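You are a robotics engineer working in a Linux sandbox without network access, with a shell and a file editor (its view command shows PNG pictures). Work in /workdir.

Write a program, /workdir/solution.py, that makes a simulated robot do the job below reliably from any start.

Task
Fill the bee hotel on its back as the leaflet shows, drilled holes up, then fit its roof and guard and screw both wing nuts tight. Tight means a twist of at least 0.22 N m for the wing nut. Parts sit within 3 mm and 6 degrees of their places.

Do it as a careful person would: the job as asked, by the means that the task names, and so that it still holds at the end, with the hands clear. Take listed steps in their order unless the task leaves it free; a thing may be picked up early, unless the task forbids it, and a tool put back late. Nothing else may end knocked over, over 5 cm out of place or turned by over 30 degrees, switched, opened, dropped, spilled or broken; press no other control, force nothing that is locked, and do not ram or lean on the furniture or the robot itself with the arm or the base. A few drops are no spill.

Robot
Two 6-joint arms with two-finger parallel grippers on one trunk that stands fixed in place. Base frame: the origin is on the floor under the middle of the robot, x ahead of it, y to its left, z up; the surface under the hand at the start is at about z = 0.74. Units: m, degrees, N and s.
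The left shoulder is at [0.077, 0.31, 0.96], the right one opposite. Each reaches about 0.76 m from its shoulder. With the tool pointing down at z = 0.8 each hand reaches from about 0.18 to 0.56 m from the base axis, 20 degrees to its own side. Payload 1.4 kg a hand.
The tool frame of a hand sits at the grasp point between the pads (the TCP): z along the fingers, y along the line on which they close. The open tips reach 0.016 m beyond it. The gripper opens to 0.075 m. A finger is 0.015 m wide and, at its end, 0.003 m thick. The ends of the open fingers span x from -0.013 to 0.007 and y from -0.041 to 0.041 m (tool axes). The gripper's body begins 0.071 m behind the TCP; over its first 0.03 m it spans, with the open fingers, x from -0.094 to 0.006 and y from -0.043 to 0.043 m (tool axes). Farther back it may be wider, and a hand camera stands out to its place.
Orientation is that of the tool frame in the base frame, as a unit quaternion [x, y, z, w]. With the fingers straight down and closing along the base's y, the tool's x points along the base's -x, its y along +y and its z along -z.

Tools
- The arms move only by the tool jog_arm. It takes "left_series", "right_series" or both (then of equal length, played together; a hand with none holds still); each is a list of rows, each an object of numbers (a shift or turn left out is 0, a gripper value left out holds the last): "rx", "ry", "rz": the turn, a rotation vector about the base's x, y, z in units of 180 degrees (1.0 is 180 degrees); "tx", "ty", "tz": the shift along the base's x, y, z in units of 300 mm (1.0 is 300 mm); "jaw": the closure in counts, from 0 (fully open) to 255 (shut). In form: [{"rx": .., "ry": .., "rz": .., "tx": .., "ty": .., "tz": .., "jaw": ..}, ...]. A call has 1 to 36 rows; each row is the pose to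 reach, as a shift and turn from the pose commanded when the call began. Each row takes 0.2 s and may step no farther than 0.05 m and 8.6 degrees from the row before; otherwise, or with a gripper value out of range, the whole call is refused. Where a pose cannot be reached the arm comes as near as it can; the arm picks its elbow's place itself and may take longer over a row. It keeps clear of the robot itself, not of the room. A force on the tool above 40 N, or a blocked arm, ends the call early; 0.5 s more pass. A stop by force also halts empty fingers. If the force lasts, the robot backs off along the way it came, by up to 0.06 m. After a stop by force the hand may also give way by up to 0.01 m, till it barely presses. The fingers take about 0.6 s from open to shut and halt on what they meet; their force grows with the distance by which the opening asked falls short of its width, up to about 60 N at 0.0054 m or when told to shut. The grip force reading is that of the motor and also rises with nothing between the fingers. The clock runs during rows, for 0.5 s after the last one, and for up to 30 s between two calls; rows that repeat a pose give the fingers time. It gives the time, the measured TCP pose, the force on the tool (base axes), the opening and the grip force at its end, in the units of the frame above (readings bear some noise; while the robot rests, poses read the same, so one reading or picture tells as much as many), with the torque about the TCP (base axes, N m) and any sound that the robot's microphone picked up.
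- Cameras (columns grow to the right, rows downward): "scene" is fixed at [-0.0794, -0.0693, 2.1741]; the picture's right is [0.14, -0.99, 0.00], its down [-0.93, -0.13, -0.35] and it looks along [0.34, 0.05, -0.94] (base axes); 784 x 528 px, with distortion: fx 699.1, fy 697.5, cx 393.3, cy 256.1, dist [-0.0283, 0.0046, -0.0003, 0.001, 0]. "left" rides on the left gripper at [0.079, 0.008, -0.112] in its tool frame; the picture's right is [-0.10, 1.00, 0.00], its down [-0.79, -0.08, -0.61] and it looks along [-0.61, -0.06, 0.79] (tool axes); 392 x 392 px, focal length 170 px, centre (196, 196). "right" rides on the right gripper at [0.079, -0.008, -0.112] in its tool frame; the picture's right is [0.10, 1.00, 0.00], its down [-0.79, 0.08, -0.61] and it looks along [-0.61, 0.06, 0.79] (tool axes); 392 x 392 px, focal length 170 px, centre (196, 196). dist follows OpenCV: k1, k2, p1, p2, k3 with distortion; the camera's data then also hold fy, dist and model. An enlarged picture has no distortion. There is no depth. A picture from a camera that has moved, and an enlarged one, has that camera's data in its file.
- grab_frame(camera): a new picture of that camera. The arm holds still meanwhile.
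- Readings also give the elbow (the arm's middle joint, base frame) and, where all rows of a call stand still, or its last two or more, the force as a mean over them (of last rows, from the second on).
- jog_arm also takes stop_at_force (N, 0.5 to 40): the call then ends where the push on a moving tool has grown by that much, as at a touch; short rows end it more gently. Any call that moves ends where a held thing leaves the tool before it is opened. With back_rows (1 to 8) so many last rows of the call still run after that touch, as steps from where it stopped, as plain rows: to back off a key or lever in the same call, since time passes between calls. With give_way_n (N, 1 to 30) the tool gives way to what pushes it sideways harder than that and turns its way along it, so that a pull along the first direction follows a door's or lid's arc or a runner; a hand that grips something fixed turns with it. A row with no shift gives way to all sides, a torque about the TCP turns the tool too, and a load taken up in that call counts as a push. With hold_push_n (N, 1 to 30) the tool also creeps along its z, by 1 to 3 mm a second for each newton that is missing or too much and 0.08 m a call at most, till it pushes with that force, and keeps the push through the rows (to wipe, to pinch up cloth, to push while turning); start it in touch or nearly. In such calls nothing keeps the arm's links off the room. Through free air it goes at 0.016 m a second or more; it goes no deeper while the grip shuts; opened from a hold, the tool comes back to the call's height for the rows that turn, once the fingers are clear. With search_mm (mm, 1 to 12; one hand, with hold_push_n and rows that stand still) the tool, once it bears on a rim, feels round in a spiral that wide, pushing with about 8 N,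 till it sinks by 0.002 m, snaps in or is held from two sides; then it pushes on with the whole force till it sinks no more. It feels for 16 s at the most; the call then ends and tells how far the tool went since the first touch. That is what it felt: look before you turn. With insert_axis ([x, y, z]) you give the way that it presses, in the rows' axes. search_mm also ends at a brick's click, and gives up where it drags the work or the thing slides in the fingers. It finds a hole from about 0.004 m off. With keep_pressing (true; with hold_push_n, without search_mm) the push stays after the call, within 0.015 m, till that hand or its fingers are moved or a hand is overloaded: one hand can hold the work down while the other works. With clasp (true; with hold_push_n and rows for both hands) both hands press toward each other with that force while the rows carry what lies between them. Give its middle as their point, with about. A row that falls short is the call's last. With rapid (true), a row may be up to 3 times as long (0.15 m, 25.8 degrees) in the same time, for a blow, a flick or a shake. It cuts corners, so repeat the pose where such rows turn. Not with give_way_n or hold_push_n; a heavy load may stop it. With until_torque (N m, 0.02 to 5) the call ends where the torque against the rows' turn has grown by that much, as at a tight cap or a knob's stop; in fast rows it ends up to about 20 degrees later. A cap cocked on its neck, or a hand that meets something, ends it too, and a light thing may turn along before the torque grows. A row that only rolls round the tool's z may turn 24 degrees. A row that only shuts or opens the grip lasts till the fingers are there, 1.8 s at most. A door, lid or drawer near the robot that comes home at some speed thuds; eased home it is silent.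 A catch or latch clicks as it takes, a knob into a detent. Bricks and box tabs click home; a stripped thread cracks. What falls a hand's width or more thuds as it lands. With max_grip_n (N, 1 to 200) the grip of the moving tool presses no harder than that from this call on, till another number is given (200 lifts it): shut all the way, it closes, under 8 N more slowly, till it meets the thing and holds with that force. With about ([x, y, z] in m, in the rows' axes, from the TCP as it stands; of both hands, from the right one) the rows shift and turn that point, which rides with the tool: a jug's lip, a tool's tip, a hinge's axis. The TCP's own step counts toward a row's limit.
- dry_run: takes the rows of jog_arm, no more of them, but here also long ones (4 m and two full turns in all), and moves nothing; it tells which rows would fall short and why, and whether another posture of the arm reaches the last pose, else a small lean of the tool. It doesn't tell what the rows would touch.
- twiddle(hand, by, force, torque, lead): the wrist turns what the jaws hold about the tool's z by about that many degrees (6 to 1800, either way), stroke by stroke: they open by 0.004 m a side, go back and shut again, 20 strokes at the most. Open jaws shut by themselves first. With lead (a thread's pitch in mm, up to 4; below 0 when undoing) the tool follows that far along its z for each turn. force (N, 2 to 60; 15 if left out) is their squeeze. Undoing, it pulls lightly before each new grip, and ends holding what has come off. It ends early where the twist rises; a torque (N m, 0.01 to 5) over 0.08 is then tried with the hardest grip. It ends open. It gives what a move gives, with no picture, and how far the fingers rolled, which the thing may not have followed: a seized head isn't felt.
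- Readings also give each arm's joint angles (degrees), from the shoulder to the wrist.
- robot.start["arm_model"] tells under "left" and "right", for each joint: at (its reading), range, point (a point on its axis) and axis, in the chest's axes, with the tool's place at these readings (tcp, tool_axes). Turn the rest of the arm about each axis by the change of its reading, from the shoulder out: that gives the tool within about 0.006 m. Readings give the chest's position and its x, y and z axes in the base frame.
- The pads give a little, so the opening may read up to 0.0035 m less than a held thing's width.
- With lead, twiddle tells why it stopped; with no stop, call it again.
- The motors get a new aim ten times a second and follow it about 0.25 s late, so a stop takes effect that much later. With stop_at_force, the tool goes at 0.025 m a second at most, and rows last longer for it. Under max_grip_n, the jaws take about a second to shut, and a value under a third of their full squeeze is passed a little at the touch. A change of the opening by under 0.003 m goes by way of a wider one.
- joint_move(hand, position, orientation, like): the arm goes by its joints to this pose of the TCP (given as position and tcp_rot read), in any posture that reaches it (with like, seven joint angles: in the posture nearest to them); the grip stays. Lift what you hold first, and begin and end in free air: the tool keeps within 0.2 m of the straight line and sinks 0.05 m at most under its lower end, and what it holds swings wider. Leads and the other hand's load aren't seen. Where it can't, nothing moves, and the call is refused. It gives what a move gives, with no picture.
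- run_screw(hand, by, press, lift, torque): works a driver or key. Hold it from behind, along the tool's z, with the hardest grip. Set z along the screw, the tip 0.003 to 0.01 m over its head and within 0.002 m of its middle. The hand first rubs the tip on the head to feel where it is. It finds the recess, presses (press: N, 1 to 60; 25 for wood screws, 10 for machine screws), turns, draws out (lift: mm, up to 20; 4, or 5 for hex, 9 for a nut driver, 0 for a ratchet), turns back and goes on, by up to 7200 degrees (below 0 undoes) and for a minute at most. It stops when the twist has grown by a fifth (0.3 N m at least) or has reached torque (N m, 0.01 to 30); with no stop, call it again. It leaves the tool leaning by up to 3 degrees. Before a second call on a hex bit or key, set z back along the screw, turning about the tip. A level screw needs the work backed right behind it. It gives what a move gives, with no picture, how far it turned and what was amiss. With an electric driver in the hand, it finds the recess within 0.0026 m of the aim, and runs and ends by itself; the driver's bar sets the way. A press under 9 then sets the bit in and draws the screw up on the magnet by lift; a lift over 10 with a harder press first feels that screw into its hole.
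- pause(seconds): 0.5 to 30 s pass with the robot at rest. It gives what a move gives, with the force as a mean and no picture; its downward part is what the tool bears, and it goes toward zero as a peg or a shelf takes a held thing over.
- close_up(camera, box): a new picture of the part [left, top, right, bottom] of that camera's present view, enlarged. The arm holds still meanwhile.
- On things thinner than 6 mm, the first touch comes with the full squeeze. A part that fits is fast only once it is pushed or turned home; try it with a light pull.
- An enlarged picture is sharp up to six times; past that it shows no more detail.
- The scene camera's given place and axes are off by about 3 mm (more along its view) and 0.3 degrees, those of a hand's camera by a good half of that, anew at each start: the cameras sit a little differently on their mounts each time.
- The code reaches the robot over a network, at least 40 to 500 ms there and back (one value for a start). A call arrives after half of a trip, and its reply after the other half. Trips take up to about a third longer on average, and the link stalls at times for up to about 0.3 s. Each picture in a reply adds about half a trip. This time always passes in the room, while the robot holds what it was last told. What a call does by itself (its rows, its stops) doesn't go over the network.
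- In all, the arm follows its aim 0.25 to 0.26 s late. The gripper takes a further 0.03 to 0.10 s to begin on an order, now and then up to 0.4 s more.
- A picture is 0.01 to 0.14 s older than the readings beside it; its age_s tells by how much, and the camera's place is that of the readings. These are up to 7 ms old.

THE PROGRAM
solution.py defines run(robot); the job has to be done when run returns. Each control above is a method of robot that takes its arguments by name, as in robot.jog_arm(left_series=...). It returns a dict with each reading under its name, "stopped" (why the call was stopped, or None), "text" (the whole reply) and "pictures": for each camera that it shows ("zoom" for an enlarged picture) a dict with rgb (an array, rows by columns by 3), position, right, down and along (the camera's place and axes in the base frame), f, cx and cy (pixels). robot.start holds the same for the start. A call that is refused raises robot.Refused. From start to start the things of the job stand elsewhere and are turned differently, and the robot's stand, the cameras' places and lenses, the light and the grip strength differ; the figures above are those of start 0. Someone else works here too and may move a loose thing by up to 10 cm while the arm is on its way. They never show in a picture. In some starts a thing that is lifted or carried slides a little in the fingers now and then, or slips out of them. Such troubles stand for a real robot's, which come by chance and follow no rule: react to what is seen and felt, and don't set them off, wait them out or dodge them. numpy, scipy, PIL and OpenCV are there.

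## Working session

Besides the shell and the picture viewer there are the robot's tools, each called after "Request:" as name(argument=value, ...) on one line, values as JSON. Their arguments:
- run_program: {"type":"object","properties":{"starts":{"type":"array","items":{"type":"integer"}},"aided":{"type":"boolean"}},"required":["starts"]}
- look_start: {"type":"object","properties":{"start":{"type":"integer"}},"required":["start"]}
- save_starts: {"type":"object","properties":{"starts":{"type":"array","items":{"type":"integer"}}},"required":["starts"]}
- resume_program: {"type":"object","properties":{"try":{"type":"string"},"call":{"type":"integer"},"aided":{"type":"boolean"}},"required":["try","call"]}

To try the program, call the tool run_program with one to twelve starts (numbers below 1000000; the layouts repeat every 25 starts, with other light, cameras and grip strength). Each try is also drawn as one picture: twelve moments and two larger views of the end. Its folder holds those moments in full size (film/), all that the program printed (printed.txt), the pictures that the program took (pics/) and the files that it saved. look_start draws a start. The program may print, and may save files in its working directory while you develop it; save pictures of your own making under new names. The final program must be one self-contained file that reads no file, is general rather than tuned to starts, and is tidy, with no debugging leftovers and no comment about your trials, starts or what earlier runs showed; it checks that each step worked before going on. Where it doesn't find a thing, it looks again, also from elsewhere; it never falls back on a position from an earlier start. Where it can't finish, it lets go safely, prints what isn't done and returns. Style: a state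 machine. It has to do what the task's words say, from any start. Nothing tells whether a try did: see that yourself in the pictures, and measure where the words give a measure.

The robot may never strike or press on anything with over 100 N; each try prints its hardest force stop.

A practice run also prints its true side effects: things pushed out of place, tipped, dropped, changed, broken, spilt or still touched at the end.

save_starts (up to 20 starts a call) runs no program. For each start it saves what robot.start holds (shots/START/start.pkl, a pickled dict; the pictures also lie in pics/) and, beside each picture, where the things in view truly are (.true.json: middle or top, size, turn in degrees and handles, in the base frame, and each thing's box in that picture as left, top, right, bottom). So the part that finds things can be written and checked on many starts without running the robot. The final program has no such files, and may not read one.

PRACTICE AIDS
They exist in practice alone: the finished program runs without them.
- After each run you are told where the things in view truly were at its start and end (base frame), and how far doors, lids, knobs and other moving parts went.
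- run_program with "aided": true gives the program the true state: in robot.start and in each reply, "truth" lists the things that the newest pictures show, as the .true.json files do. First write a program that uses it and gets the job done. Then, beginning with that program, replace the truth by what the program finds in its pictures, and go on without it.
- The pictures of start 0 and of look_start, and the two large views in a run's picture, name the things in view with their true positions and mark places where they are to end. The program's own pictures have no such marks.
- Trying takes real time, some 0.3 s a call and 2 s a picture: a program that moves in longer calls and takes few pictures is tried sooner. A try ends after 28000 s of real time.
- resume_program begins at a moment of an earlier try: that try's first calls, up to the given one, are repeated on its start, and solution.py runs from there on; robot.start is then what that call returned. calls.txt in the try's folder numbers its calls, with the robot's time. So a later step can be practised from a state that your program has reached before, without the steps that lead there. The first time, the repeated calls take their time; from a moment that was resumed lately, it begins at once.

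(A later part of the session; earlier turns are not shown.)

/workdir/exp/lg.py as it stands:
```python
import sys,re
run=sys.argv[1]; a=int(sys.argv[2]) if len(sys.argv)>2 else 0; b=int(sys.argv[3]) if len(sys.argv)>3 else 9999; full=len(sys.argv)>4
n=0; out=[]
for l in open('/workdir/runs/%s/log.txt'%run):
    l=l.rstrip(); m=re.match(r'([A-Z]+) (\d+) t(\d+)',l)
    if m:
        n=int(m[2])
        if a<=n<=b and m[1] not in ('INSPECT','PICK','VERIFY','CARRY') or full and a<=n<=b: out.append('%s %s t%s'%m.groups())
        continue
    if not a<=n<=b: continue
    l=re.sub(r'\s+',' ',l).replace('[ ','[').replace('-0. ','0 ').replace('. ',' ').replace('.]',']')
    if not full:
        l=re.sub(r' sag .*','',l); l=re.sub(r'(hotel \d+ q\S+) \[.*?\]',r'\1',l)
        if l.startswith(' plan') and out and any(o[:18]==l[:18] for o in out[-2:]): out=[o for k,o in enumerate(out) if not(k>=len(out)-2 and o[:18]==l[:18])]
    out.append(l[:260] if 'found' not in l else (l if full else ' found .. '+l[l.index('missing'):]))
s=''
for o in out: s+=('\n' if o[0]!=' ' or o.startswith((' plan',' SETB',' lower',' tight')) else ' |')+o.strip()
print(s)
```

Request:
run_program(starts=[0,26,52,78,4,30,56,7,33,59,10,36])

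```text
start 0: the program ran to its end; ended at 358 s after 197 calls; force stops 0; side effects: none; picture: runs/028_start0/film.png
truly, at the start (base frame, m): hotel case middle [0.501, -0.04, 0.787], turned 89.0 degrees; long divider middle [0.603, 0.289, 0.777], turned -90.0 degrees; short divider middle [0.548, 0.289, 0.777], turned -90.0 degrees; bamboo cane middle [0.505, 0.112, 0.777], turned 65.0 degrees; bamboo cane middle [0.37, 0.192, 0.777], turned 174.0 degrees; bamboo cane middle [0.409, 0.056, 0.748], turned -180.0 degrees; bamboo cane middle [0.383, 0.272, 0.777], turned 92.0 degrees; bamboo cane middle [0.311, 0.429, 0.769], turned 45.0 degrees; bamboo cane middle [0.412, 0.136, 0.777], turned 176.0 degrees; nesting tube middle [0.507, 0.26, 0.777], turned -23.0 degrees; nesting tube middle [0.336, 0.338, 0.777], turned 165.0 degrees; nesting tube middle [0.352, 0.491, 0.769], turned -104.0 degrees; nesting tube middle [0.342, -0.076, 0.769], turned 135.0 degrees; drilled block middle [0.471, 0.166, 0.777], turned 64.0 degrees; drilled block middle [0.482, 0.467, 0.769], turned 15.0 degrees; birch log middle [0.724, 0.253, 0.769], turned 136.0 degrees
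truly, at the end (base frame, m): hotel case middle [0.362, -0.08, 0.787], turned -180.0 degrees; long divider middle [0.353, -0.089, 0.812], turned -2.0 degrees; short divider middle [0.548, 0.289, 0.777], turned -90.0 degrees; bamboo cane middle [0.505, 0.112, 0.777], turned 65.0 degrees; bamboo cane middle [0.37, 0.192, 0.777], turned 174.0 degrees; bamboo cane middle [0.409, 0.056, 0.748], turned -180.0 degrees; bamboo cane middle [0.383, 0.272, 0.777], turned 93.0 degrees; bamboo cane middle [0.311, 0.429, 0.769], turned 45.0 degrees; bamboo cane middle [0.412, 0.136, 0.777], turned 176.0 degrees; nesting tube middle [0.507, 0.26, 0.777], turned -23.0 degrees; nesting tube middle [0.336, 0.338, 0.777], turned 166.0 degrees; nesting tube middle [0.352, 0.491, 0.769], turned -104.0 degrees; nesting tube middle [0.344, -0.571, 0.769], turned 90.0 degrees; drilled block middle [0.471, 0.166, 0.777], turned 64.0 degrees; drilled block middle [0.482, 0.467, 0.769], turned 15.0 degrees; birch log middle [0.724, 0.253, 0.769], turned 136.0 degrees
carry: there is no place for the long divider
carry: there is no place for the long divider
carry: there is no place for the long divider
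carry: there is no place for the long divider
carry: there is no place for the long divider
carry: there is no place for the long divider
carry: there is no place for the long divider
carry: there is no place for the long divider
carry: there is no place for the long divider
carry: there is no place for the long divider
carry: there is no place for the long divider
carry: there is no place for the long divider
carry: there is no place for the long divider
Not done: 1 x long divider, 1 x short divider, 6 x bamboo cane, 4 x nesting tube, 2 x drilled block, 1 x birch log, 1 x roof, 1 x guard, 2 x wing nut.

start 26: the program ran to its end; ended at 1483 s after 940 calls; force stops 1, the hardest at 40 N; side effects: none; picture: runs/028_start26/film.png
truly, at the start (base frame, m): hotel case middle [0.461, 0.04, 0.787], turned -141.0 degrees; long divider middle [0.555, 0.39, 0.777], turned -90.0 degrees; short divider middle [0.5, 0.39, 0.777], turned -90.0 degrees; bamboo cane middle [0.231, 0.398, 0.769], turned 175.0 degrees; bamboo cane middle [0.376, 0.414, 0.777], turned -21.0 degrees; bamboo cane middle [0.354, 0.368, 0.777], turned 38.0 degrees; bamboo cane middle [0.25, 0.074, 0.769], turned -101.0 degrees; bamboo cane middle [0.416, 0.325, 0.777], turned -105.0 degrees; bamboo cane middle [0.235, 0.351, 0.769], turned -79.0 degrees; nesting tube middle [0.439, 0.236, 0.777], turned 110.0 degrees; nesting tube middle [0.505, 0.521, 0.769], turned 32.0 degrees; nesting tube middle [0.432, 0.441, 0.777], turned -156.0 degrees; nesting tube middle [0.69, 0.409, 0.769], turned 117.0 degrees; drilled block middle [0.549, 0.251, 0.777], turned 144.0 degrees; drilled block middle [0.371, 0.498, 0.776], turned -34.0 degrees; birch log middle [0.67, 0.324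, 0.769], turned 106.0 degrees
truly, at the end (base frame, m): hotel case middle [0.376, 0.051, 0.787], turned -120.0 degrees; long divider middle [0.372, 0.054, 0.781], turned -120.0 degrees; short divider middle [0.372, 0.053, 0.781], turned 150.0 degrees; bamboo cane middle [0.364, 0.075, 0.781], turned 147.0 degrees; bamboo cane middle [0.375, 0.094, 0.781], turned -51.0 degrees; bamboo cane middle [0.386, 0.112, 0.781], turned 22.0 degrees; bamboo cane middle [0.362, 0.126, 0.781], turned -51.0 degrees; bamboo cane middle [0.342, 0.089, 0.781], turned -127.0 degrees; bamboo cane middle [0.351, 0.108, 0.781], turned -128.0 degrees; nesting tube middle [0.401, 0.013, 0.781], turned 98.0 degrees; nesting tube middle [0.36, -0.002, 0.781], turned -25.0 degrees; nesting tube middle [0.384, -0.014, 0.781], turned 158.0 degrees; nesting tube middle [0.372, 0.017, 0.807], turned 23.0 degrees; drilled block middle [0.549, 0.251, 0.777], turned 144.0 degrees; drilled block middle [0.371, 0.498, 0.776], turned -34.0 degrees; birch log middle [0.67, 0.324, 0.769], turned 106.0 degrees
inspect: left hand out of reach, approached as far as the arm can
survey: stopped in row 16 (left hand): the force on the tool passed its limit at 40 N (the readings are from after the stop); the commanded pose is now the measured one
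Not done: 1 x nesting tube, 2 x drilled block, 1 x birch log, 1 x roof, 1 x guard, 2 x wing nut.

start 52: the program ran to its end; ended at 1337 s after 727 calls; force stops 0; side effects: none; picture: runs/028_start52/film.png
truly, at the start (base frame, m): hotel case middle [0.477, 0.046, 0.787], turned -104.0 degrees; long divider middle [0.605, 0.39, 0.777], turned -90.0 degrees; short divider middle [0.55, 0.39, 0.777], turned -90.0 degrees; bamboo cane middle [0.477, 0.578, 0.769], turned 101.0 degrees; bamboo cane middle [0.579, 0.458, 0.777], turned -5.0 degrees; bamboo cane middle [0.282, 0.34, 0.769], turned -152.0 degrees; bamboo cane middle [0.329, 0.131, 0.769], turned 19.0 degrees; bamboo cane middle [0.301, 0.252, 0.769], turned 119.0 degrees; bamboo cane middle [0.514, 0.399, 0.777], turned -91.0 degrees; nesting tube middle [0.361, 0.532, 0.751], turned 180.0 degrees; nesting tube middle [0.342, 0.066, 0.769], turned -178.0 degrees; nesting tube middle [0.48, 0.529, 0.751], turned 173.0 degrees; nesting tube middle [0.339, 0.301, 0.777], turned 128.0 degrees; drilled block middle [0.569, 0.586, 0.769], turned 55.0 degrees; drilled block middle [0.667, 0.322, 0.769], turned 139.0 degrees; birch log middle [0.565, 0.231, 0.777], turned -25.0 degrees
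truly, at the end (base frame, m): hotel case middle [0.409, 0.056, 0.787], turned -120.0 degrees; long divider middle [0.406, 0.058, 0.781], turned -120.0 degrees; short divider middle [0.406, 0.058, 0.781], turned -30.0 degrees; bamboo cane middle [0.374, 0.094, 0.781], turned -62.0 degrees; bamboo cane middle [0.395, 0.13, 0.781], turned 24.0 degrees; bamboo cane middle [0.408, 0.099, 0.781], turned 180.0 degrees; bamboo cane middle [0.384, 0.112, 0.781], turned 20.0 degrees; bamboo cane middle [0.397, 0.081, 0.781], turned 101.0 degrees; bamboo cane middle [0.418, 0.116, 0.781], turned -142.0 degrees; nesting tube middle [0.395, 0.004, 0.781], turned -142.0 degrees; nesting tube middle [0.434, 0.018, 0.781], turned 169.0 degrees; nesting tube middle [0.41, 0.032, 0.781], turned 79.0 degrees; nesting tube middle [0.417, -0.009, 0.781], turned 114.0 degrees; drilled block middle [0.368, 0.057, 0.781], turned -120.0 degrees; drilled block middle [0.352, 0.028, 0.781], turned 60.0 degrees; birch log middle [0.451, 0.074, 0.781], turned 7.0 degrees
carry: the roof did not go in
carry: the roof did not go in
carry: the roof did not go in
carry: there is no place for the roof
carry: there is no place for the roof
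carry: there is no place for the roof
carry: there is no place for the roof
carry: there is no place for the roof
carry: there is no place for the roof
carry: there is no place for the roof
carry: there is no place for the roof
carry: there is no place for the roof
carry: there is no place for the roof
Not done: 1 x roof, 1 x guard, 2 x wing nut.

start 78: the program ran to its end; ended at 537 s after 248 calls; force stops 0; side effects: none; picture: runs/028_start78/film.png
truly, at the start (base frame, m): hotel case middle [0.476, -0.005, 0.787], turned -90.0 degrees; long divider middle [0.605, 0.34, 0.777], turned -90.0 degrees; short divider middle [0.55, 0.34, 0.777], turned -90.0 degrees; bamboo cane middle [0.368, 0.489, 0.769], turned -175.0 degrees; bamboo cane middle [0.374, 0.419, 0.777], turned 127.0 degrees; bamboo cane middle [0.588, 0.198, 0.777], turned -164.0 degrees; bamboo cane middle [0.675, 0.273, 0.769], turned -116.0 degrees; bamboo cane middle [0.421, 0.36, 0.777], turned 176.0 degrees; bamboo cane middle [0.445, 0.49, 0.769], turned -174.0 degrees; nesting tube middle [0.287, 0.372, 0.769], turned 127.0 degrees; nesting tube middle [0.316, 0.097, 0.769], turned -31.0 degrees; nesting tube middle [0.37, 0.378, 0.777], turned -5.0 degrees; nesting tube middle [0.364, 0.046, 0.769], turned 69.0 degrees; drilled block middle [0.292, 0.449, 0.773], turned 88.0 degrees; drilled block middle [0.393, 0.307, 0.777], turned 57.0 degrees; birch log middle [0.532, 0.223, 0.777], turned 166.0 degrees
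truly, at the end (base frame, m): hotel case middle [0.387, 0.0, 0.787], turned 120.0 degrees; long divider middle [0.39, 0.009, 0.818], turned 122.0 degrees; short divider middle [0.55, 0.341, 0.777], turned -90.0 degrees; bamboo cane middle [0.588, 0.199, 0.777], turned -164.0 degrees; bamboo cane middle [0.675, 0.273, 0.769], turned -116.0 degrees; bamboo cane middle [0.445, 0.49, 0.769], turned -174.0 degrees; nesting tube middle [0.316, 0.097, 0.769], turned -31.0 degrees; nesting tube middle [0.38, 0.193, 0.777], turned 121.0 degrees; birch log middle [0.532, 0.223, 0.777], turned 166.0 degrees; gable roof middle [0.613, -0.407, 0.791], turned 172.0 degrees; mesh guard middle [0.479, -0.201, 0.766], turned 80.0 degrees; wing nut middle [0.41, -0.534, 0.75], turned 150.0 degrees; wing nut middle [0.397, -0.372, 0.758], turned 155.0 degrees; kitchen scale middle [0.1, 0.858, 0.919], turned 0.0 degrees; parts board middle [0.475, -0.3, 0.748], turned -90.0 degrees
carry: the long divider did not go in
carry: the long divider did not go in
carry: the long divider did not go in
carry: there is no place for the long divider
carry: there is no place for the long divider
carry: there is no place for the long divider
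carry: there is no place for the long divider
carry: there is no place for the long divider
carry: there is no place for the long divider
carry: there is no place for the long divider
carry: there is no place for the long divider
carry: there is no place for the long divider
carry: there is no place for the long divider
Not done: 1 x long divider, 1 x short divider, 6 x bamboo cane, 4 x nesting tube, 2 x drilled block, 1 x birch log, 1 x roof, 1 x guard, 2 x wing nut.

start 4: the program ran to its end; ended at 1617 s after 942 calls; force stops 0; side effects: none; picture: runs/028_start4/film.png
truly, at the start (base frame, m): hotel case middle [0.402, 0.036, 0.787], turned -29.0 degrees; long divider middle [0.605, 0.39, 0.777], turned -90.0 degrees; short divider middle [0.55, 0.39, 0.777], turned -90.0 degrees; bamboo cane middle [0.419, 0.578, 0.769], turned -123.0 degrees; bamboo cane middle [0.499, 0.558, 0.769], turned -125.0 degrees; bamboo cane middle [0.376, 0.548, 0.769], turned -74.0 degrees; bamboo cane middle [0.44, 0.178, 0.769], turned -143.0 degrees; bamboo cane middle [0.559, 0.264, 0.777], turned 179.0 degrees; bamboo cane middle [0.514, 0.249, 0.777], turned -108.0 degrees; nesting tube middle [0.492, 0.144, 0.751], turned -178.0 degrees; nesting tube middle [0.43, 0.307, 0.777], turned -69.0 degrees; nesting tube middle [0.274, 0.163, 0.751], turned 125.0 degrees; nesting tube middle [0.702, 0.323, 0.769], turned -172.0 degrees; drilled block middle [0.327, 0.328, 0.777], turned 2.0 degrees; drilled block middle [0.373, 0.435, 0.777], turned 176.0 degrees; birch log middle [0.598, 0.168, 0.773], turned -110.0 degrees
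truly, at the end (base frame, m): hotel case middle [0.362, 0.016, 0.787], turned -90.0 degrees; long divider middle [0.357, 0.016, 0.781], turned -90.0 degrees; short divider middle [0.357, 0.016, 0.781], turned -180.0 degrees; bamboo cane middle [0.339, 0.052, 0.781], turned -157.0 degrees; bamboo cane middle [0.313, 0.052, 0.781], turned -173.0 degrees; bamboo cane middle [0.34, 0.03, 0.781], turned -97.0 degrees; bamboo cane middle [0.312, 0.073, 0.781], turned -144.0 degrees; bamboo cane middle [0.313, 0.031, 0.781], turned 162.0 degrees; bamboo cane middle [0.34, 0.073, 0.781], turned -109.0 degrees; nesting tube middle [0.374, -0.036, 0.781], turned 98.0 degrees; nesting tube middle [0.402, -0.037, 0.781], turned -98.0 degrees; nesting tube middle [0.375, -0.005, 0.781], turned 7.0 degrees; nesting tube middle [0.401, -0.004, 0.781], turned -171.0 degrees; drilled block middle [0.326, -0.038, 0.781], turned -90.0 degrees; drilled block middle [0.326, -0.004, 0.781], turned 90.0 degrees; birch log middle [0.386, 0.054, 0.781], turned -104.0 degrees
pick: the short divider can't be approached
carry: the bamboo cane left the fingers
carry: stopped in row 23 (left hand): the arm was blocked (forearm on something outside); the commanded pose is now the measured one
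carry: stopped in row 3 (left hand): the arm was blocked; the commanded pose is now the measured one
survey: the goal is out of reach
survey: the goal is out of reach
Not done: 1 x roof, 1 x guard, 2 x wing nut.

start 30: the program ran to its end; ended at 829 s after 405 calls; force stops 1, the hardest at 40 N; side effects: none; picture: runs/028_start30/film.png
truly, at the start (base frame, m): hotel case middle [0.392, -0.011, 0.787], turned -122.0 degrees; long divider middle [0.605, 0.34, 0.777], turned -90.0 degrees; short divider middle [0.55, 0.34, 0.777], turned -90.0 degrees; bamboo cane middle [0.294, 0.418, 0.769], turned 139.0 degrees; bamboo cane middle [0.354, 0.392, 0.777], turned -43.0 degrees; bamboo cane middle [0.542, 0.475, 0.748], turned 180.0 degrees; bamboo cane middle [0.614, 0.131, 0.769], turned 103.0 degrees; bamboo cane middle [0.543, 0.228, 0.777], turned -137.0 degrees; bamboo cane middle [0.565, -0.036, 0.769], turned -146.0 degrees; nesting tube middle [0.276, 0.129, 0.751], turned 113.0 degrees; nesting tube middle [0.416, 0.378, 0.777], turned 98.0 degrees; nesting tube middle [0.693, 0.384, 0.769], turned 137.0 degrees; nesting tube middle [0.561, 0.147, 0.777], turned -33.0 degrees; drilled block middle [0.435, 0.489, 0.755], turned 64.0 degrees; drilled block middle [0.474, 0.264, 0.777], turned 149.0 degrees; birch log middle [0.48, 0.196, 0.777], turned -1.0 degrees
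truly, at the end (base frame, m): hotel case middle [0.388, -0.006, 0.787], turned 60.0 degrees; long divider middle [0.392, -0.008, 0.781], turned -120.0 degrees; short divider middle [0.392, -0.008, 0.781], turned 150.0 degrees; bamboo cane middle [0.389, -0.049, 0.781], turned 173.0 degrees; bamboo cane middle [0.399, -0.03, 0.781], turned -25.0 degrees; bamboo cane middle [0.315, 0.575, 0.769], turned 112.0 degrees; bamboo cane middle [0.423, -0.044, 0.781], turned 103.0 degrees; bamboo cane middle [0.378, -0.067, 0.781], turned -158.0 degrees; bamboo cane middle [0.413, -0.062, 0.781], turned -145.0 degrees; nesting tube middle [0.276, 0.129, 0.751], turned 113.0 degrees; nesting tube middle [0.416, 0.378, 0.777], turned 98.0 degrees; nesting tube middle [0.693, 0.384, 0.769], turned 137.0 degrees; nesting tube middle [0.561, 0.147, 0.777], turned -33.0 degrees; drilled block middle [0.435, 0.489, 0.755], turned 64.0 degrees; drilled block middle [0.474, 0.264, 0.777], turned 149.0 degrees; birch log middle [0.48, 0.196, 0.777], turned -1.0 degrees
carry: stopped in row 35 (left hand): the arm was blocked (forearm on something outside); the commanded pose is now the measured one
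carry: stopped in row 7 (left hand): the arm was blocked (forearm on something outside); the commanded pose is now the measured one
carry: stopped in row 5 (left hand): the arm was blocked; the commanded pose is now the measured one
carry: stopped in row 6 (left hand): the arm was blocked; the commanded pose is now the measured one
carry: stopped in row 5 (left hand): the arm was blocked; the commanded pose is now the measured one
carry: stopped in row 5 (left hand): the arm was blocked (forearm on something outside); the commanded pose is now the measured one
carry: stopped in row 4 (left hand): the arm was blocked; the commanded pose is now the measured one
carry: stopped in row 3 (left hand): the arm was blocked; the commanded pose is now the measured one
carry: stopped in row 6 (left hand): the arm was blocked; the commanded pose is now the measured one
carry: stopped in row 6 (left hand): the arm was blocked (forearm on something outside); the commanded pose is now the measured one
carry: stopped in row 4 (left hand): the arm was blocked; the commanded pose is now the measured one
carry: stopped in row 4 (left hand): the arm was blocked (forearm on something outside); the commanded pose is now the measured one
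inspect: stopped in row 6 (left hand): the force on the tool passed its limit at 40 N (the readings are from after the stop); the commanded pose is now the measured one
Not done: 1 x bamboo cane, 4 x nesting tube, 2 x drilled block, 1 x birch log, 1 x roof, 1 x guard, 2 x wing nut.

start 56: the program ran to its end; ended at 1896 s after 921 calls; force stops 0; side effects: none; picture: runs/028_start56/film.png
truly, at the start (base frame, m): hotel case middle [0.476, -0.055, 0.787], turned -90.0 degrees; long divider middle [0.605, 0.29, 0.777], turned -90.0 degrees; short divider middle [0.55, 0.29, 0.777], turned -90.0 degrees; bamboo cane middle [0.327, 0.015, 0.769], turned 163.0 degrees; bamboo cane middle [0.383, 0.324, 0.777], turned -36.0 degrees; bamboo cane middle [0.521, 0.373, 0.777], turned -90.0 degrees; bamboo cane middle [0.498, 0.151, 0.777], turned -45.0 degrees; bamboo cane middle [0.594, -0.146, 0.769], turned -105.0 degrees; bamboo cane middle [0.292, -0.092, 0.769], turned 88.0 degrees; nesting tube middle [0.33, 0.3, 0.777], turned 74.0 degrees; nesting tube middle [0.356, -0.03, 0.769], turned -3.0 degrees; nesting tube middle [0.427, 0.418, 0.769], turned 55.0 degrees; nesting tube middle [0.316, 0.429, 0.769], turned -25.0 degrees; drilled block middle [0.611, 0.063, 0.773], turned 139.0 degrees; drilled block middle [0.531, 0.096, 0.777], turned 88.0 degrees; birch log middle [0.778, 0.269, 0.769], turned -134.0 degrees
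truly, at the end (base frame, m): hotel case middle [0.391, -0.035, 0.787], turned 120.0 degrees; long divider middle [0.395, -0.033, 0.781], turned -60.0 degrees; short divider middle [0.395, -0.033, 0.781], turned -150.0 degrees; bamboo cane middle [0.441, -0.024, 0.781], turned 73.0 degrees; bamboo cane middle [0.428, -0.056, 0.781], turned -77.0 degrees; bamboo cane middle [0.438, -0.074, 0.781], turned -133.0 degrees; bamboo cane middle [0.451, -0.042, 0.781], turned -77.0 degrees; bamboo cane middle [0.461, -0.061, 0.781], turned -84.0 degrees; bamboo cane middle [0.417, -0.037, 0.781], turned 98.0 degrees; nesting tube middle [0.331, -0.01, 0.781], turned 62.0 degrees; nesting tube middle [0.345, -0.037, 0.781], turned -78.0 degrees; nesting tube middle [0.353, 0.004, 0.781], turned 40.0 degrees; nesting tube middle [0.37, -0.024, 0.781], turned -56.0 degrees; drilled block middle [0.395, 0.03, 0.781], turned 120.0 degrees; drilled block middle [0.411, -0.001, 0.781], turned 120.0 degrees; birch log middle [0.384, -0.079, 0.781], turned 61.0 degrees
The bee hotel is filled, and its roof, guard and nuts are on.

start 7: the program ran to its end; ended at 1940 s after 1121 calls; force stops 0; side effects: none; picture: runs/028_start7/film.png
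truly, at the start (base frame, m): hotel case middle [0.367, -0.019, 0.787], turned -91.0 degrees; long divider middle [0.555, 0.29, 0.777], turned -90.0 degrees; short divider middle [0.5, 0.29, 0.777], turned -90.0 degrees; bamboo cane middle [0.352, 0.181, 0.777], turned 74.0 degrees; bamboo cane middle [0.451, 0.29, 0.777], turned 155.0 degrees; bamboo cane middle [0.468, 0.429, 0.748], turned -179.0 degrees; bamboo cane middle [0.582, 0.203, 0.777], turned 94.0 degrees; bamboo cane middle [0.372, 0.439, 0.769], turned -159.0 degrees; bamboo cane middle [0.553, -0.107, 0.769], turned -127.0 degrees; nesting tube middle [0.371, 0.482, 0.769], turned -19.0 degrees; nesting tube middle [0.25, 0.018, 0.769], turned 111.0 degrees; nesting tube middle [0.566, 0.041, 0.751], turned -5.0 degrees; nesting tube middle [0.679, 0.282, 0.769], turned -114.0 degrees; drilled block middle [0.649, 0.389, 0.769], turned -161.0 degrees; drilled block middle [0.463, 0.122, 0.777], turned 85.0 degrees; birch log middle [0.411, 0.372, 0.777], turned -158.0 degrees
truly, at the end (base frame, m): hotel case middle [0.366, -0.02, 0.787], turned -92.0 degrees; long divider middle [0.362, -0.019, 0.781], turned -92.0 degrees; short divider middle [0.362, -0.019, 0.781], turned -2.0 degrees; bamboo cane middle [0.345, 0.018, 0.781], turned 83.0 degrees; bamboo cane middle [0.344, -0.004, 0.781], turned 138.0 degrees; bamboo cane middle [0.319, 0.04, 0.781], turned 111.0 degrees; bamboo cane middle [0.318, 0.018, 0.781], turned 91.0 degrees; bamboo cane middle [0.346, 0.038, 0.781], turned 157.0 degrees; bamboo cane middle [0.318, -0.003, 0.781], turned -173.0 degrees; nesting tube middle [0.406, -0.041, 0.781], turned 9.0 degrees; nesting tube middle [0.405, -0.073, 0.781], turned 81.0 degrees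; nesting tube middle [0.378, -0.04, 0.781], turned 36.0 degrees; nesting tube middle [0.377, -0.072, 0.781], turned 67.0 degrees; drilled block middle [0.33, -0.071, 0.781], turned 88.0 degrees; drilled block middle [0.329, -0.038, 0.781], turned 88.0 degrees; birch log middle [0.393, 0.017, 0.781], turned 171.0 degrees
pick: right hand out of reach, approached as far as the arm can
pick: stopped in row 3 (left hand): the held thing left the tool; the commanded pose is now the measured one
Not done: 1 x wing nut.

start 33: the program ran to its end; ended at 521 s after 264 calls; force stops 0; side effects: none; picture: runs/028_start33/film.png
truly, at the start (base frame, m): hotel case middle [0.493, 0.079, 0.787], turned -91.0 degrees; long divider middle [0.655, 0.39, 0.777], turned -90.0 degrees; short divider middle [0.6, 0.39, 0.777], turned -90.0 degrees; bamboo cane middle [0.44, 0.194, 0.777], turned -167.0 degrees; bamboo cane middle [0.474, 0.484, 0.777], turned -7.0 degrees; bamboo cane middle [0.524, 0.42, 0.777], turned 20.0 degrees; bamboo cane middle [0.459, 0.234, 0.777], turned -139.0 degrees; bamboo cane middle [0.332, 0.352, 0.769], turned -17.0 degrees; bamboo cane middle [0.38, -0.011, 0.769], turned -149.0 degrees; nesting tube middle [0.58, 0.197, 0.777], turned 89.0 degrees; nesting tube middle [0.727, 0.361, 0.769], turned -121.0 degrees; nesting tube middle [0.375, 0.132, 0.769], turned -17.0 degrees; nesting tube middle [0.331, 0.266, 0.769], turned 67.0 degrees; drilled block middle [0.519, 0.253, 0.777], turned 44.0 degrees; drilled block middle [0.539, 0.563, 0.769], turned -110.0 degrees; birch log middle [0.686, 0.015, 0.769], turned -22.0 degrees
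truly, at the end (base frame, m): hotel case middle [0.422, 0.061, 0.787], turned 90.0 degrees; long divider middle [0.421, 0.08, 0.815], turned -89.0 degrees; short divider middle [0.599, 0.393, 0.777], turned -89.0 degrees; bamboo cane middle [0.441, 0.195, 0.777], turned -166.0 degrees; bamboo cane middle [0.472, 0.486, 0.777], turned -6.0 degrees; bamboo cane middle [0.523, 0.422, 0.777], turned 20.0 degrees; bamboo cane middle [0.46, 0.235, 0.777], turned -138.0 degrees; bamboo cane middle [0.332, 0.352, 0.769], turned -17.0 degrees; bamboo cane middle [0.392, -0.335, 0.777], turned 127.0 degrees; nesting tube middle [0.581, 0.2, 0.777], turned 89.0 degrees; nesting tube middle [0.727, 0.361, 0.769], turned -121.0 degrees; nesting tube middle [0.427, 0.325, 0.777], turned 54.0 degrees; nesting tube middle [0.331, 0.266, 0.769], turned 67.0 degrees; drilled block middle [0.519, 0.255, 0.777], turned 45.0 degrees; drilled block middle [0.539, 0.563, 0.769], turned -110.0 degrees; birch log middle [0.686, 0.015, 0.769], turned -22.0 degrees
carry: the long divider did not go in
carry: the long divider did not go in
carry: the long divider did not go in
carry: there is no place for the long divider
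carry: there is no place for the long divider
carry: there is no place for the long divider
carry: there is no place for the long divider
carry: there is no place for the long divider
carry: there is no place for the long divider
carry: there is no place for the long divider
carry: there is no place for the long divider
carry: there is no place for the long divider
carry: there is no place for the long divider
Not done: 1 x long divider, 1 x short divider, 6 x bamboo cane, 4 x nesting tube, 2 x drilled block, 1 x birch log, 1 x roof, 1 x guard, 2 x wing nut.

start 59: the program ran to its end; ended at 1784 s after 887 calls; force stops 0; side effects: none; picture: runs/028_start59/film.png
truly, at the start (base frame, m): hotel case middle [0.447, -0.059, 0.787], turned 15.0 degrees; long divider middle [0.605, 0.29, 0.777], turned -90.0 degrees; short divider middle [0.55, 0.29, 0.777], turned -90.0 degrees; bamboo cane middle [0.281, 0.073, 0.769], turned -159.0 degrees; bamboo cane middle [0.283, 0.355, 0.769], turned -113.0 degrees; bamboo cane middle [0.581, -0.001, 0.769], turned -141.0 degrees; bamboo cane middle [0.507, 0.223, 0.777], turned 53.0 degrees; bamboo cane middle [0.316, -0.148, 0.769], turned -141.0 degrees; bamboo cane middle [0.623, -0.156, 0.769], turned -171.0 degrees; nesting tube middle [0.3, 0.401, 0.769], turned 129.0 degrees; nesting tube middle [0.384, 0.316, 0.777], turned -75.0 degrees; nesting tube middle [0.281, 0.259, 0.769], turned 144.0 degrees; nesting tube middle [0.313, 0.019, 0.769], turned -120.0 degrees; drilled block middle [0.37, 0.449, 0.769], turned 135.0 degrees; drilled block middle [0.726, 0.239, 0.769], turned 96.0 degrees; birch log middle [0.497, 0.079, 0.775], turned 97.0 degrees
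truly, at the end (base frame, m): hotel case middle [0.404, -0.061, 0.787], turned 121.0 degrees; long divider middle [0.408, -0.058, 0.781], turned -59.0 degrees; short divider middle [0.408, -0.058, 0.781], turned 31.0 degrees; bamboo cane middle [0.43, -0.063, 0.781], turned -127.0 degrees; bamboo cane middle [0.454, -0.049, 0.781], turned -18.0 degrees; bamboo cane middle [0.475, -0.085, 0.781], turned -132.0 degrees; bamboo cane middle [0.465, -0.067, 0.781], turned 23.0 degrees; bamboo cane middle [0.441, -0.081, 0.781], turned 175.0 degrees; bamboo cane middle [0.453, -0.099, 0.781], turned 174.0 degrees; nesting tube middle [0.381, -0.05, 0.781], turned 100.0 degrees; nesting tube middle [0.359, -0.063, 0.781], turned -103.0 degrees; nesting tube middle [0.366, -0.023, 0.781], turned 119.0 degrees; nesting tube middle [0.343, -0.035, 0.781], turned -171.0 degrees; drilled block middle [0.425, -0.026, 0.781], turned -59.0 degrees; drilled block middle [0.407, 0.005, 0.781], turned -59.0 degrees; birch log middle [0.399, -0.106, 0.781], turned 24.0 degrees
pick: stopped in row 3 (right hand): the held thing left the tool; the commanded pose is now the measured one
carry: the roof did not go in
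The bee hotel is filled, and its roof, guard and nuts are on.

start 10: the program ran to its end; ended at 1884 s after 1092 calls; force stops 0; side effects: none; picture: runs/028_start10/film.png
truly, at the start (base frame, m): hotel case middle [0.447, 0.024, 0.787], turned 94.0 degrees; long divider middle [0.605, 0.34, 0.777], turned -90.0 degrees; short divider middle [0.55, 0.34, 0.777], turned -90.0 degrees; bamboo cane middle [0.457, 0.198, 0.777], turned -45.0 degrees; bamboo cane middle [0.28, 0.28, 0.769], turned -82.0 degrees; bamboo cane middle [0.318, 0.052, 0.769], turned -122.0 degrees; bamboo cane middle [0.531, 0.196, 0.777], turned -55.0 degrees; bamboo cane middle [0.617, 0.08, 0.769], turned -7.0 degrees; bamboo cane middle [0.483, 0.39, 0.777], turned -18.0 degrees; nesting tube middle [0.41, 0.163, 0.777], turned 173.0 degrees; nesting tube middle [0.32, 0.108, 0.769], turned 35.0 degrees; nesting tube middle [0.299, 0.215, 0.769], turned 162.0 degrees; nesting tube middle [0.286, 0.478, 0.751], turned -168.0 degrees; drilled block middle [0.458, 0.478, 0.769], turned 146.0 degrees; drilled block middle [0.559, 0.484, 0.755], turned -130.0 degrees; birch log middle [0.49, 0.275, 0.777], turned 147.0 degrees
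truly, at the end (base frame, m): hotel case middle [0.404, -0.008, 0.787], turned 60.0 degrees; long divider middle [0.407, -0.01, 0.781], turned -119.0 degrees; short divider middle [0.407, -0.01, 0.781], turned 150.0 degrees; bamboo cane middle [0.415, -0.032, 0.781], turned 36.0 degrees; bamboo cane middle [0.404, -0.05, 0.781], turned -168.0 degrees; bamboo cane middle [0.427, -0.064, 0.781], turned -85.0 degrees; bamboo cane middle [0.418, -0.083, 0.781], turned -5.0 degrees; bamboo cane middle [0.393, -0.069, 0.781], turned 29.0 degrees; nesting tube middle [0.418, 0.044, 0.781], turned 113.0 degrees; nesting tube middle [0.378, 0.03, 0.781], turned 50.0 degrees; birch log middle [0.364, -0.029, 0.781], turned 117.0 degrees; gable roof middle [0.566, -0.063, 0.774], turned 88.0 degrees; mesh guard middle [0.381, -0.188, 0.767], turned -30.0 degrees; wing nut middle [0.358, -0.467, 0.75], turned 167.0 degrees; wing nut middle [0.286, -0.342, 0.747], turned 101.0 degrees; kitchen scale tare button middle [0.155, 0.772, 0.929], slid to -0.0 (shut 0.0, open 0.002)
truly, parts that move: kitchen scale tare button slides from 0 (shut) to 2 (open) mm: -0 at the start, -0 to -0 on the way, -0 at the end
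carry: stopped in row 26 (left hand): the arm was blocked; the commanded pose is now the measured one
pick: stopped in row 3 (right hand): the held thing left the tool; the commanded pose is now the measured one
carry: the roof left the fingers
Not done: 1 x roof, 1 x guard, 2 x wing nut.

start 36: the program ran to its end; ended at 439 s after 229 calls; force stops 0; side effects: none; picture: runs/028_start36/film.png
truly, at the start (base frame, m): hotel case middle [0.387, -0.061, 0.787], turned -171.0 degrees; long divider middle [0.605, 0.29, 0.777], turned -90.0 degrees; short divider middle [0.55, 0.29, 0.777], turned -90.0 degrees; bamboo cane middle [0.387, 0.131, 0.777], turned 13.0 degrees; bamboo cane middle [0.576, 0.037, 0.769], turned 102.0 degrees; bamboo cane middle [0.472, 0.462, 0.769], turned 123.0 degrees; bamboo cane middle [0.332, 0.274, 0.777], turned 179.0 degrees; bamboo cane middle [0.422, 0.159, 0.777], turned -6.0 degrees; nesting tube middle [0.299, 0.209, 0.769], turned 102.0 degrees; nesting tube middle [0.437, 0.374, 0.777], turned 143.0 degrees; nesting tube middle [0.519, -0.005, 0.769], turned -16.0 degrees; nesting tube middle [0.366, 0.445, 0.769], turned 56.0 degrees; drilled block middle [0.553, 0.112, 0.777], turned 164.0 degrees; drilled block middle [0.495, 0.402, 0.775], turned -178.0 degrees; birch log middle [0.66, 0.205, 0.773], turned -91.0 degrees; gable roof middle [0.557, -0.414, 0.791], turned 77.0 degrees
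truly, at the end (base frame, m): hotel case middle [0.383, -0.028, 0.787], turned 90.0 degrees; long divider middle [0.389, -0.025, 0.818], turned -90.0 degrees; short divider middle [0.548, 0.292, 0.777], turned -90.0 degrees; bamboo cane middle [0.803, 0.216, 0.769], turned -138.0 degrees; bamboo cane middle [0.386, 0.132, 0.777], turned 14.0 degrees; bamboo cane middle [0.576, 0.037, 0.769], turned 102.0 degrees; bamboo cane middle [0.472, 0.462, 0.769], turned 123.0 degrees; bamboo cane middle [0.421, 0.16, 0.777], turned -6.0 degrees; nesting tube middle [0.435, 0.375, 0.777], turned 144.0 degrees; nesting tube middle [0.519, -0.005, 0.769], turned -16.0 degrees; drilled block middle [0.553, 0.114, 0.777], turned 165.0 degrees; drilled block middle [0.493, 0.403, 0.775], turned -180.0 degrees; birch log middle [0.659, 0.206, 0.773], turned -93.0 degrees; gable roof middle [0.557, -0.414, 0.791], turned 77.0 degrees; mesh guard middle [0.351, -0.257, 0.765], turned 172.0 degrees; wing nut middle [0.468, -0.47, 0.758], turned 123.0 degrees
carry: the long divider did not go in
carry: the long divider did not go in
carry: the long divider did not go in
carry: there is no place for the long divider
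carry: there is no place for the long divider
carry: there is no place for the long divider
carry: there is no place for the long divider
carry: there is no place for the long divider
carry: there is no place for the long divider
carry: there is no place for the long divider
carry: there is no place for the long divider
carry: there is no place for the long divider
carry: there is no place for the long divider
Not done: 1 x long divider, 1 x short divider, 6 x bamboo cane, 4 x nesting tube, 2 x drilled block, 1 x birch log, 1 x roof, 1 x guard, 2 x wing nut.
```

```bash
cd /workdir
for s in 0 78 33 36; do echo "== $s"; python exp/lg.py 028_start$s 115 270 | grep -a -v "no place" | grep -a -E "divider|lower|SETB" | cut -c1-520; done; tail -qn1 runs/028_start*/log.txt
```

```text
== 0
plan l long divider (0.602 0.291 0.776) yaw 90 tilt 0 r0.54 lean 17 skew 14 gap 30 -> place lean 10 cost 5.2 0.0s |glance 173 q0.86 [-2.2 1.7 0 -0.1 0.2 0 ] |grasp 177 [-0.7 -2.1 0.1 0.1 0.1 -0.2] gap 6.8 of 7.8 |hotel 179 q0.77 load q0.65 [-5.8 -1.7 0.5 1.9 -7 -0.2] SLID foot [-1.5 0.3 108.2]
== 78
plan l long divider (0.605 0.344 0.776) yaw 90 tilt 0 r0.55 lean 14 skew 14 gap 30 -> place lean 0 cost 4.8 0.0s |glance 169 q0.81 [-0.4 -0.5 0.6 0.4 -0.1 0 ] |grasp 173 [-0.6 1.4 -0.8 -0.3 0.1 0.1] gap 7.2 of 7.8 |hotel 175 q0.88 load q0.73 [0.1 -0.9 0.4 -0.4 0.1 -0.1] foot [4 0.5 105.5] |hotel 178 q0.88 load q0.73 [0.3 -0.9 0 -0.1 0.2 -0.1] foot [-0.3 0.5 91.2]
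lower 190 goal 0 STUCK (1.8 -0.2 68) (1.2 -0.6 57) (-5.1 -1.7 47) w(-3.7 -1.8 48) (-5.0 -1.9 46) w(-4.3 -1.4 48) (-5.1 -1.6 46) w(-3.5 -1.0 47) (-4.8 -1.3 46) (-0.5 -0.1 92)
SETBACK 190 Setback the long divider did not go in
lower 212 goal 0 STUCK (0.5 0.6 72) (-4.7 -0.4 59) w(-1.4 -1.9 59) (-1.8 -1.9 58) w(-0.9 0.8 57) (-1.8 0.4 57) w(0.7 -3.7 54) (0.4 -4.3 53) (0.3 -4.3 38) (-0.6 -4.7 35) (0.2 -1.9 93)
SETBACK 212 Setback the long divider did not go in
lower 233 goal 0 STUCK (-0.9 0.3 75) (-0.6 0.4 55) (-4.8 -0.7 40) w(-3.9 -1.2 39) (-5.6 -1.5 37) w(-4.2 -1.3 37) (-5.3 -1.6 37) w(-4.9 1.2 38) (-5.7 0.6 37) (-1.5 -0.6 95)
SETBACK 233 Setback the long divider did not go in
== 33
plan l long divider (0.655 0.393 0.778) yaw 90 tilt 0 r0.60 lean 21 skew 21 gap 30 -> place lean 0 cost 9.3 0.0s |glance 185 q0.86 [-0.9 1.7 0.1 0.3 0.1 0.1] |grasp 189 [0.8 0.6 0.5 -0.1 -0.3 -0.1] gap 7.4 of 7.8 |hotel 191 q0.80 load q0.73 [0.1 0.6 0.3 -0.5 0 -0.1] foot [-2.9 4 107.6] |hotel 194 q0.79 load q0.73 [-0.2 0.7 -0.1 -0.6 -0.1 -0.2] foot [0.7 1.8 90.5] |hotel 197 q0.81 load q0.72 [0.1 0.8 0.2 -0.6 0 -0.3] foot [0.3 1.3 90.9]
lower 208 goal 0 STUCK (-0.3 0.9 72) (0.4 -0.3 70) w(-0.6 0.2 71) (0.0 -1.1 67) w(-1.9 0.2 68) (-0.9 -1.2 65) w(-1.5 -0.1 67) (-0.4 -1.1 66) (-0.4 -1.2 92)
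SETBACK 208 Setback the long divider did not go in
lower 228 goal 0 STUCK (0.4 1.6 71) (0.6 1.0 64) w(-1.2 -0.8 66) (0.3 -1.9 65) w(-1.7 -0.2 65) (-1.2 -1.0 65) w(-2.5 -0.2 65) (-1.5 -0.9 64) (-0.4 0.9 89)
SETBACK 228 Setback the long divider did not go in
lower 249 goal -0 STUCK (1.3 0.3 72) (2.8 -1.0 65) w(-0.6 -0.4 65) (-1.0 -1.4 65) w(0.8 6.3 60) (1.3 5.9 52) (3.0 5.0 45) w(-0.1 5.3 46) (0.0 4.9 43) (-0.6 -0.4 91)
SETBACK 249 Setback the long divider did not go in
== 36
plan l long divider (0.604 0.293 0.775) yaw 90 tilt 1 r0.54 lean 14 skew 14 gap 30 -> place lean 0 cost 5.1 0.0s |glance 149 q0.84 [-1.3 2.1 0.5 -0.1 0.2 -0.3] |grasp 153 [0.9 -0.7 2.2 0 -0.5 0 ] gap 7.2 of 7.8 |hotel 155 q0.82 load q0.68 [-0.9 -1.7 0 -0.4 0 -0.3] foot [1.6 0.3 111 ] |hotel 158 q0.82 load q0.65 [-0.6 -1.7 0 -0.3 0 -0.3] foot [0.9 -0.1 91 ] |hotel 161 q0.81 load q0.70 [-0.7 -1.7 0 -0.3 0 -0.3] foot [-0.7 -1.6 92.6]
lower 173 goal 0 STUCK (1.0 -0.3 76) (0.3 -0.8 73) w(1.8 -0.8 74) (2.1 -2.3 72) w(-0.6 -3.6 68) (-0.9 -4.4 53) (0.9 -6.3 51) w(0.3 -4.0 53) (1.2 -6.0 51) (1.6 0.4 89)
SETBACK 173 Setback the long divider did not go in
lower 193 goal 0 STUCK (1.0 0.0 74) (1.3 -0.5 72) w(-0.1 0.1 73) (1.4 -2.2 71) w(0.7 -0.5 72) (1.0 -1.5 71) w(-0.6 0.8 72) (0.9 -1.5 71) (0.8 1.1 89)
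SETBACK 193 Setback the long divider did not go in
lower 214 goal 0 STUCK (0.6 0.4 73) (1.4 -1.1 71) w(-0.5 -0.0 72) (-0.1 -1.5 71) w(0.3 -3.0 65) (-0.3 -3.7 53) (0.8 -5.6 51) w(0.9 -4.0 52) (1.2 -6.3 50) (-0.8 0.0 92)
SETBACK 214 Setback the long divider did not go in
END 197 t358 cpu58 ['267192']
END 1092 t1884 cpu197 ['273620']
END 940 t1482 cpu211 ['277360']
END 405 t829 cpu75 ['264640']
END 264 t521 cpu64 ['266840']
END 229 t439 cpu61 ['265180']
END 942 t1617 cpu216 ['272104']
END 727 t1337 cpu104 ['274864']
END 921 t1896 cpu93 ['269912']
END 887 t1784 cpu94 ['266580']
END 1121 t1940 cpu134 ['267728']
END 248 t536 cpu63 ['273512']
```

```bash
cd /workdir; cat exp/ov.py; python - <<'EOF'
import cv2,glob,numpy as np
fs=['runs/028_start0/ov/0180_load.jpg','runs/028_start78/ov/0179_load.jpg','runs/028_start33/ov/0198_load.jpg','runs/028_start36/ov/0162_load.jpg']
ims=[cv2.resize(cv2.imread(f),(500,500),interpolation=cv2.INTER_AREA) for f in fs]
cv2.imwrite('v/a.png',np.vstack([np.hstack(ims[:2]),np.hstack(ims[2:])]))
EOF
```

```text
import sys,glob,cv2,numpy as np
run=sys.argv[1]; size=int(sys.argv[2]); cols=int(sys.argv[3]); ims=[]
for a in sys.argv[4:]:
    r=run
    if ':' in a: r,a=a.split(':')
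    n,_,tag=a.partition('_')
    for f in sorted(glob.glob('/workdir/runs/%s/ov/%04d_%s*.jpg'%(r,int(n),tag))):
        im=cv2.imread(f); k=size/max(im.shape[:2]); im=cv2.resize(im,None,fx=k,fy=k,interpolation=cv2.INTER_AREA); cv2.putText(im,f.split('/')[-1][:-4],(3,14),0,.5,(0,255,255),1); ims.append(im)
h=max(i.shape[0] for i in ims); w=max(i.shape[1] for i in ims); W=np.zeros((h*((len(ims)+cols-1)//cols),w*min(cols,len(ims)),3),np.uint8)
for k,i in enumerate(ims): W[k//cols*h:k//cols*h+i.shape[0],k%cols*w:k%cols*w+i.shape[1]]=i
cv2.imwrite('/workdir/v/a.png',W)
```

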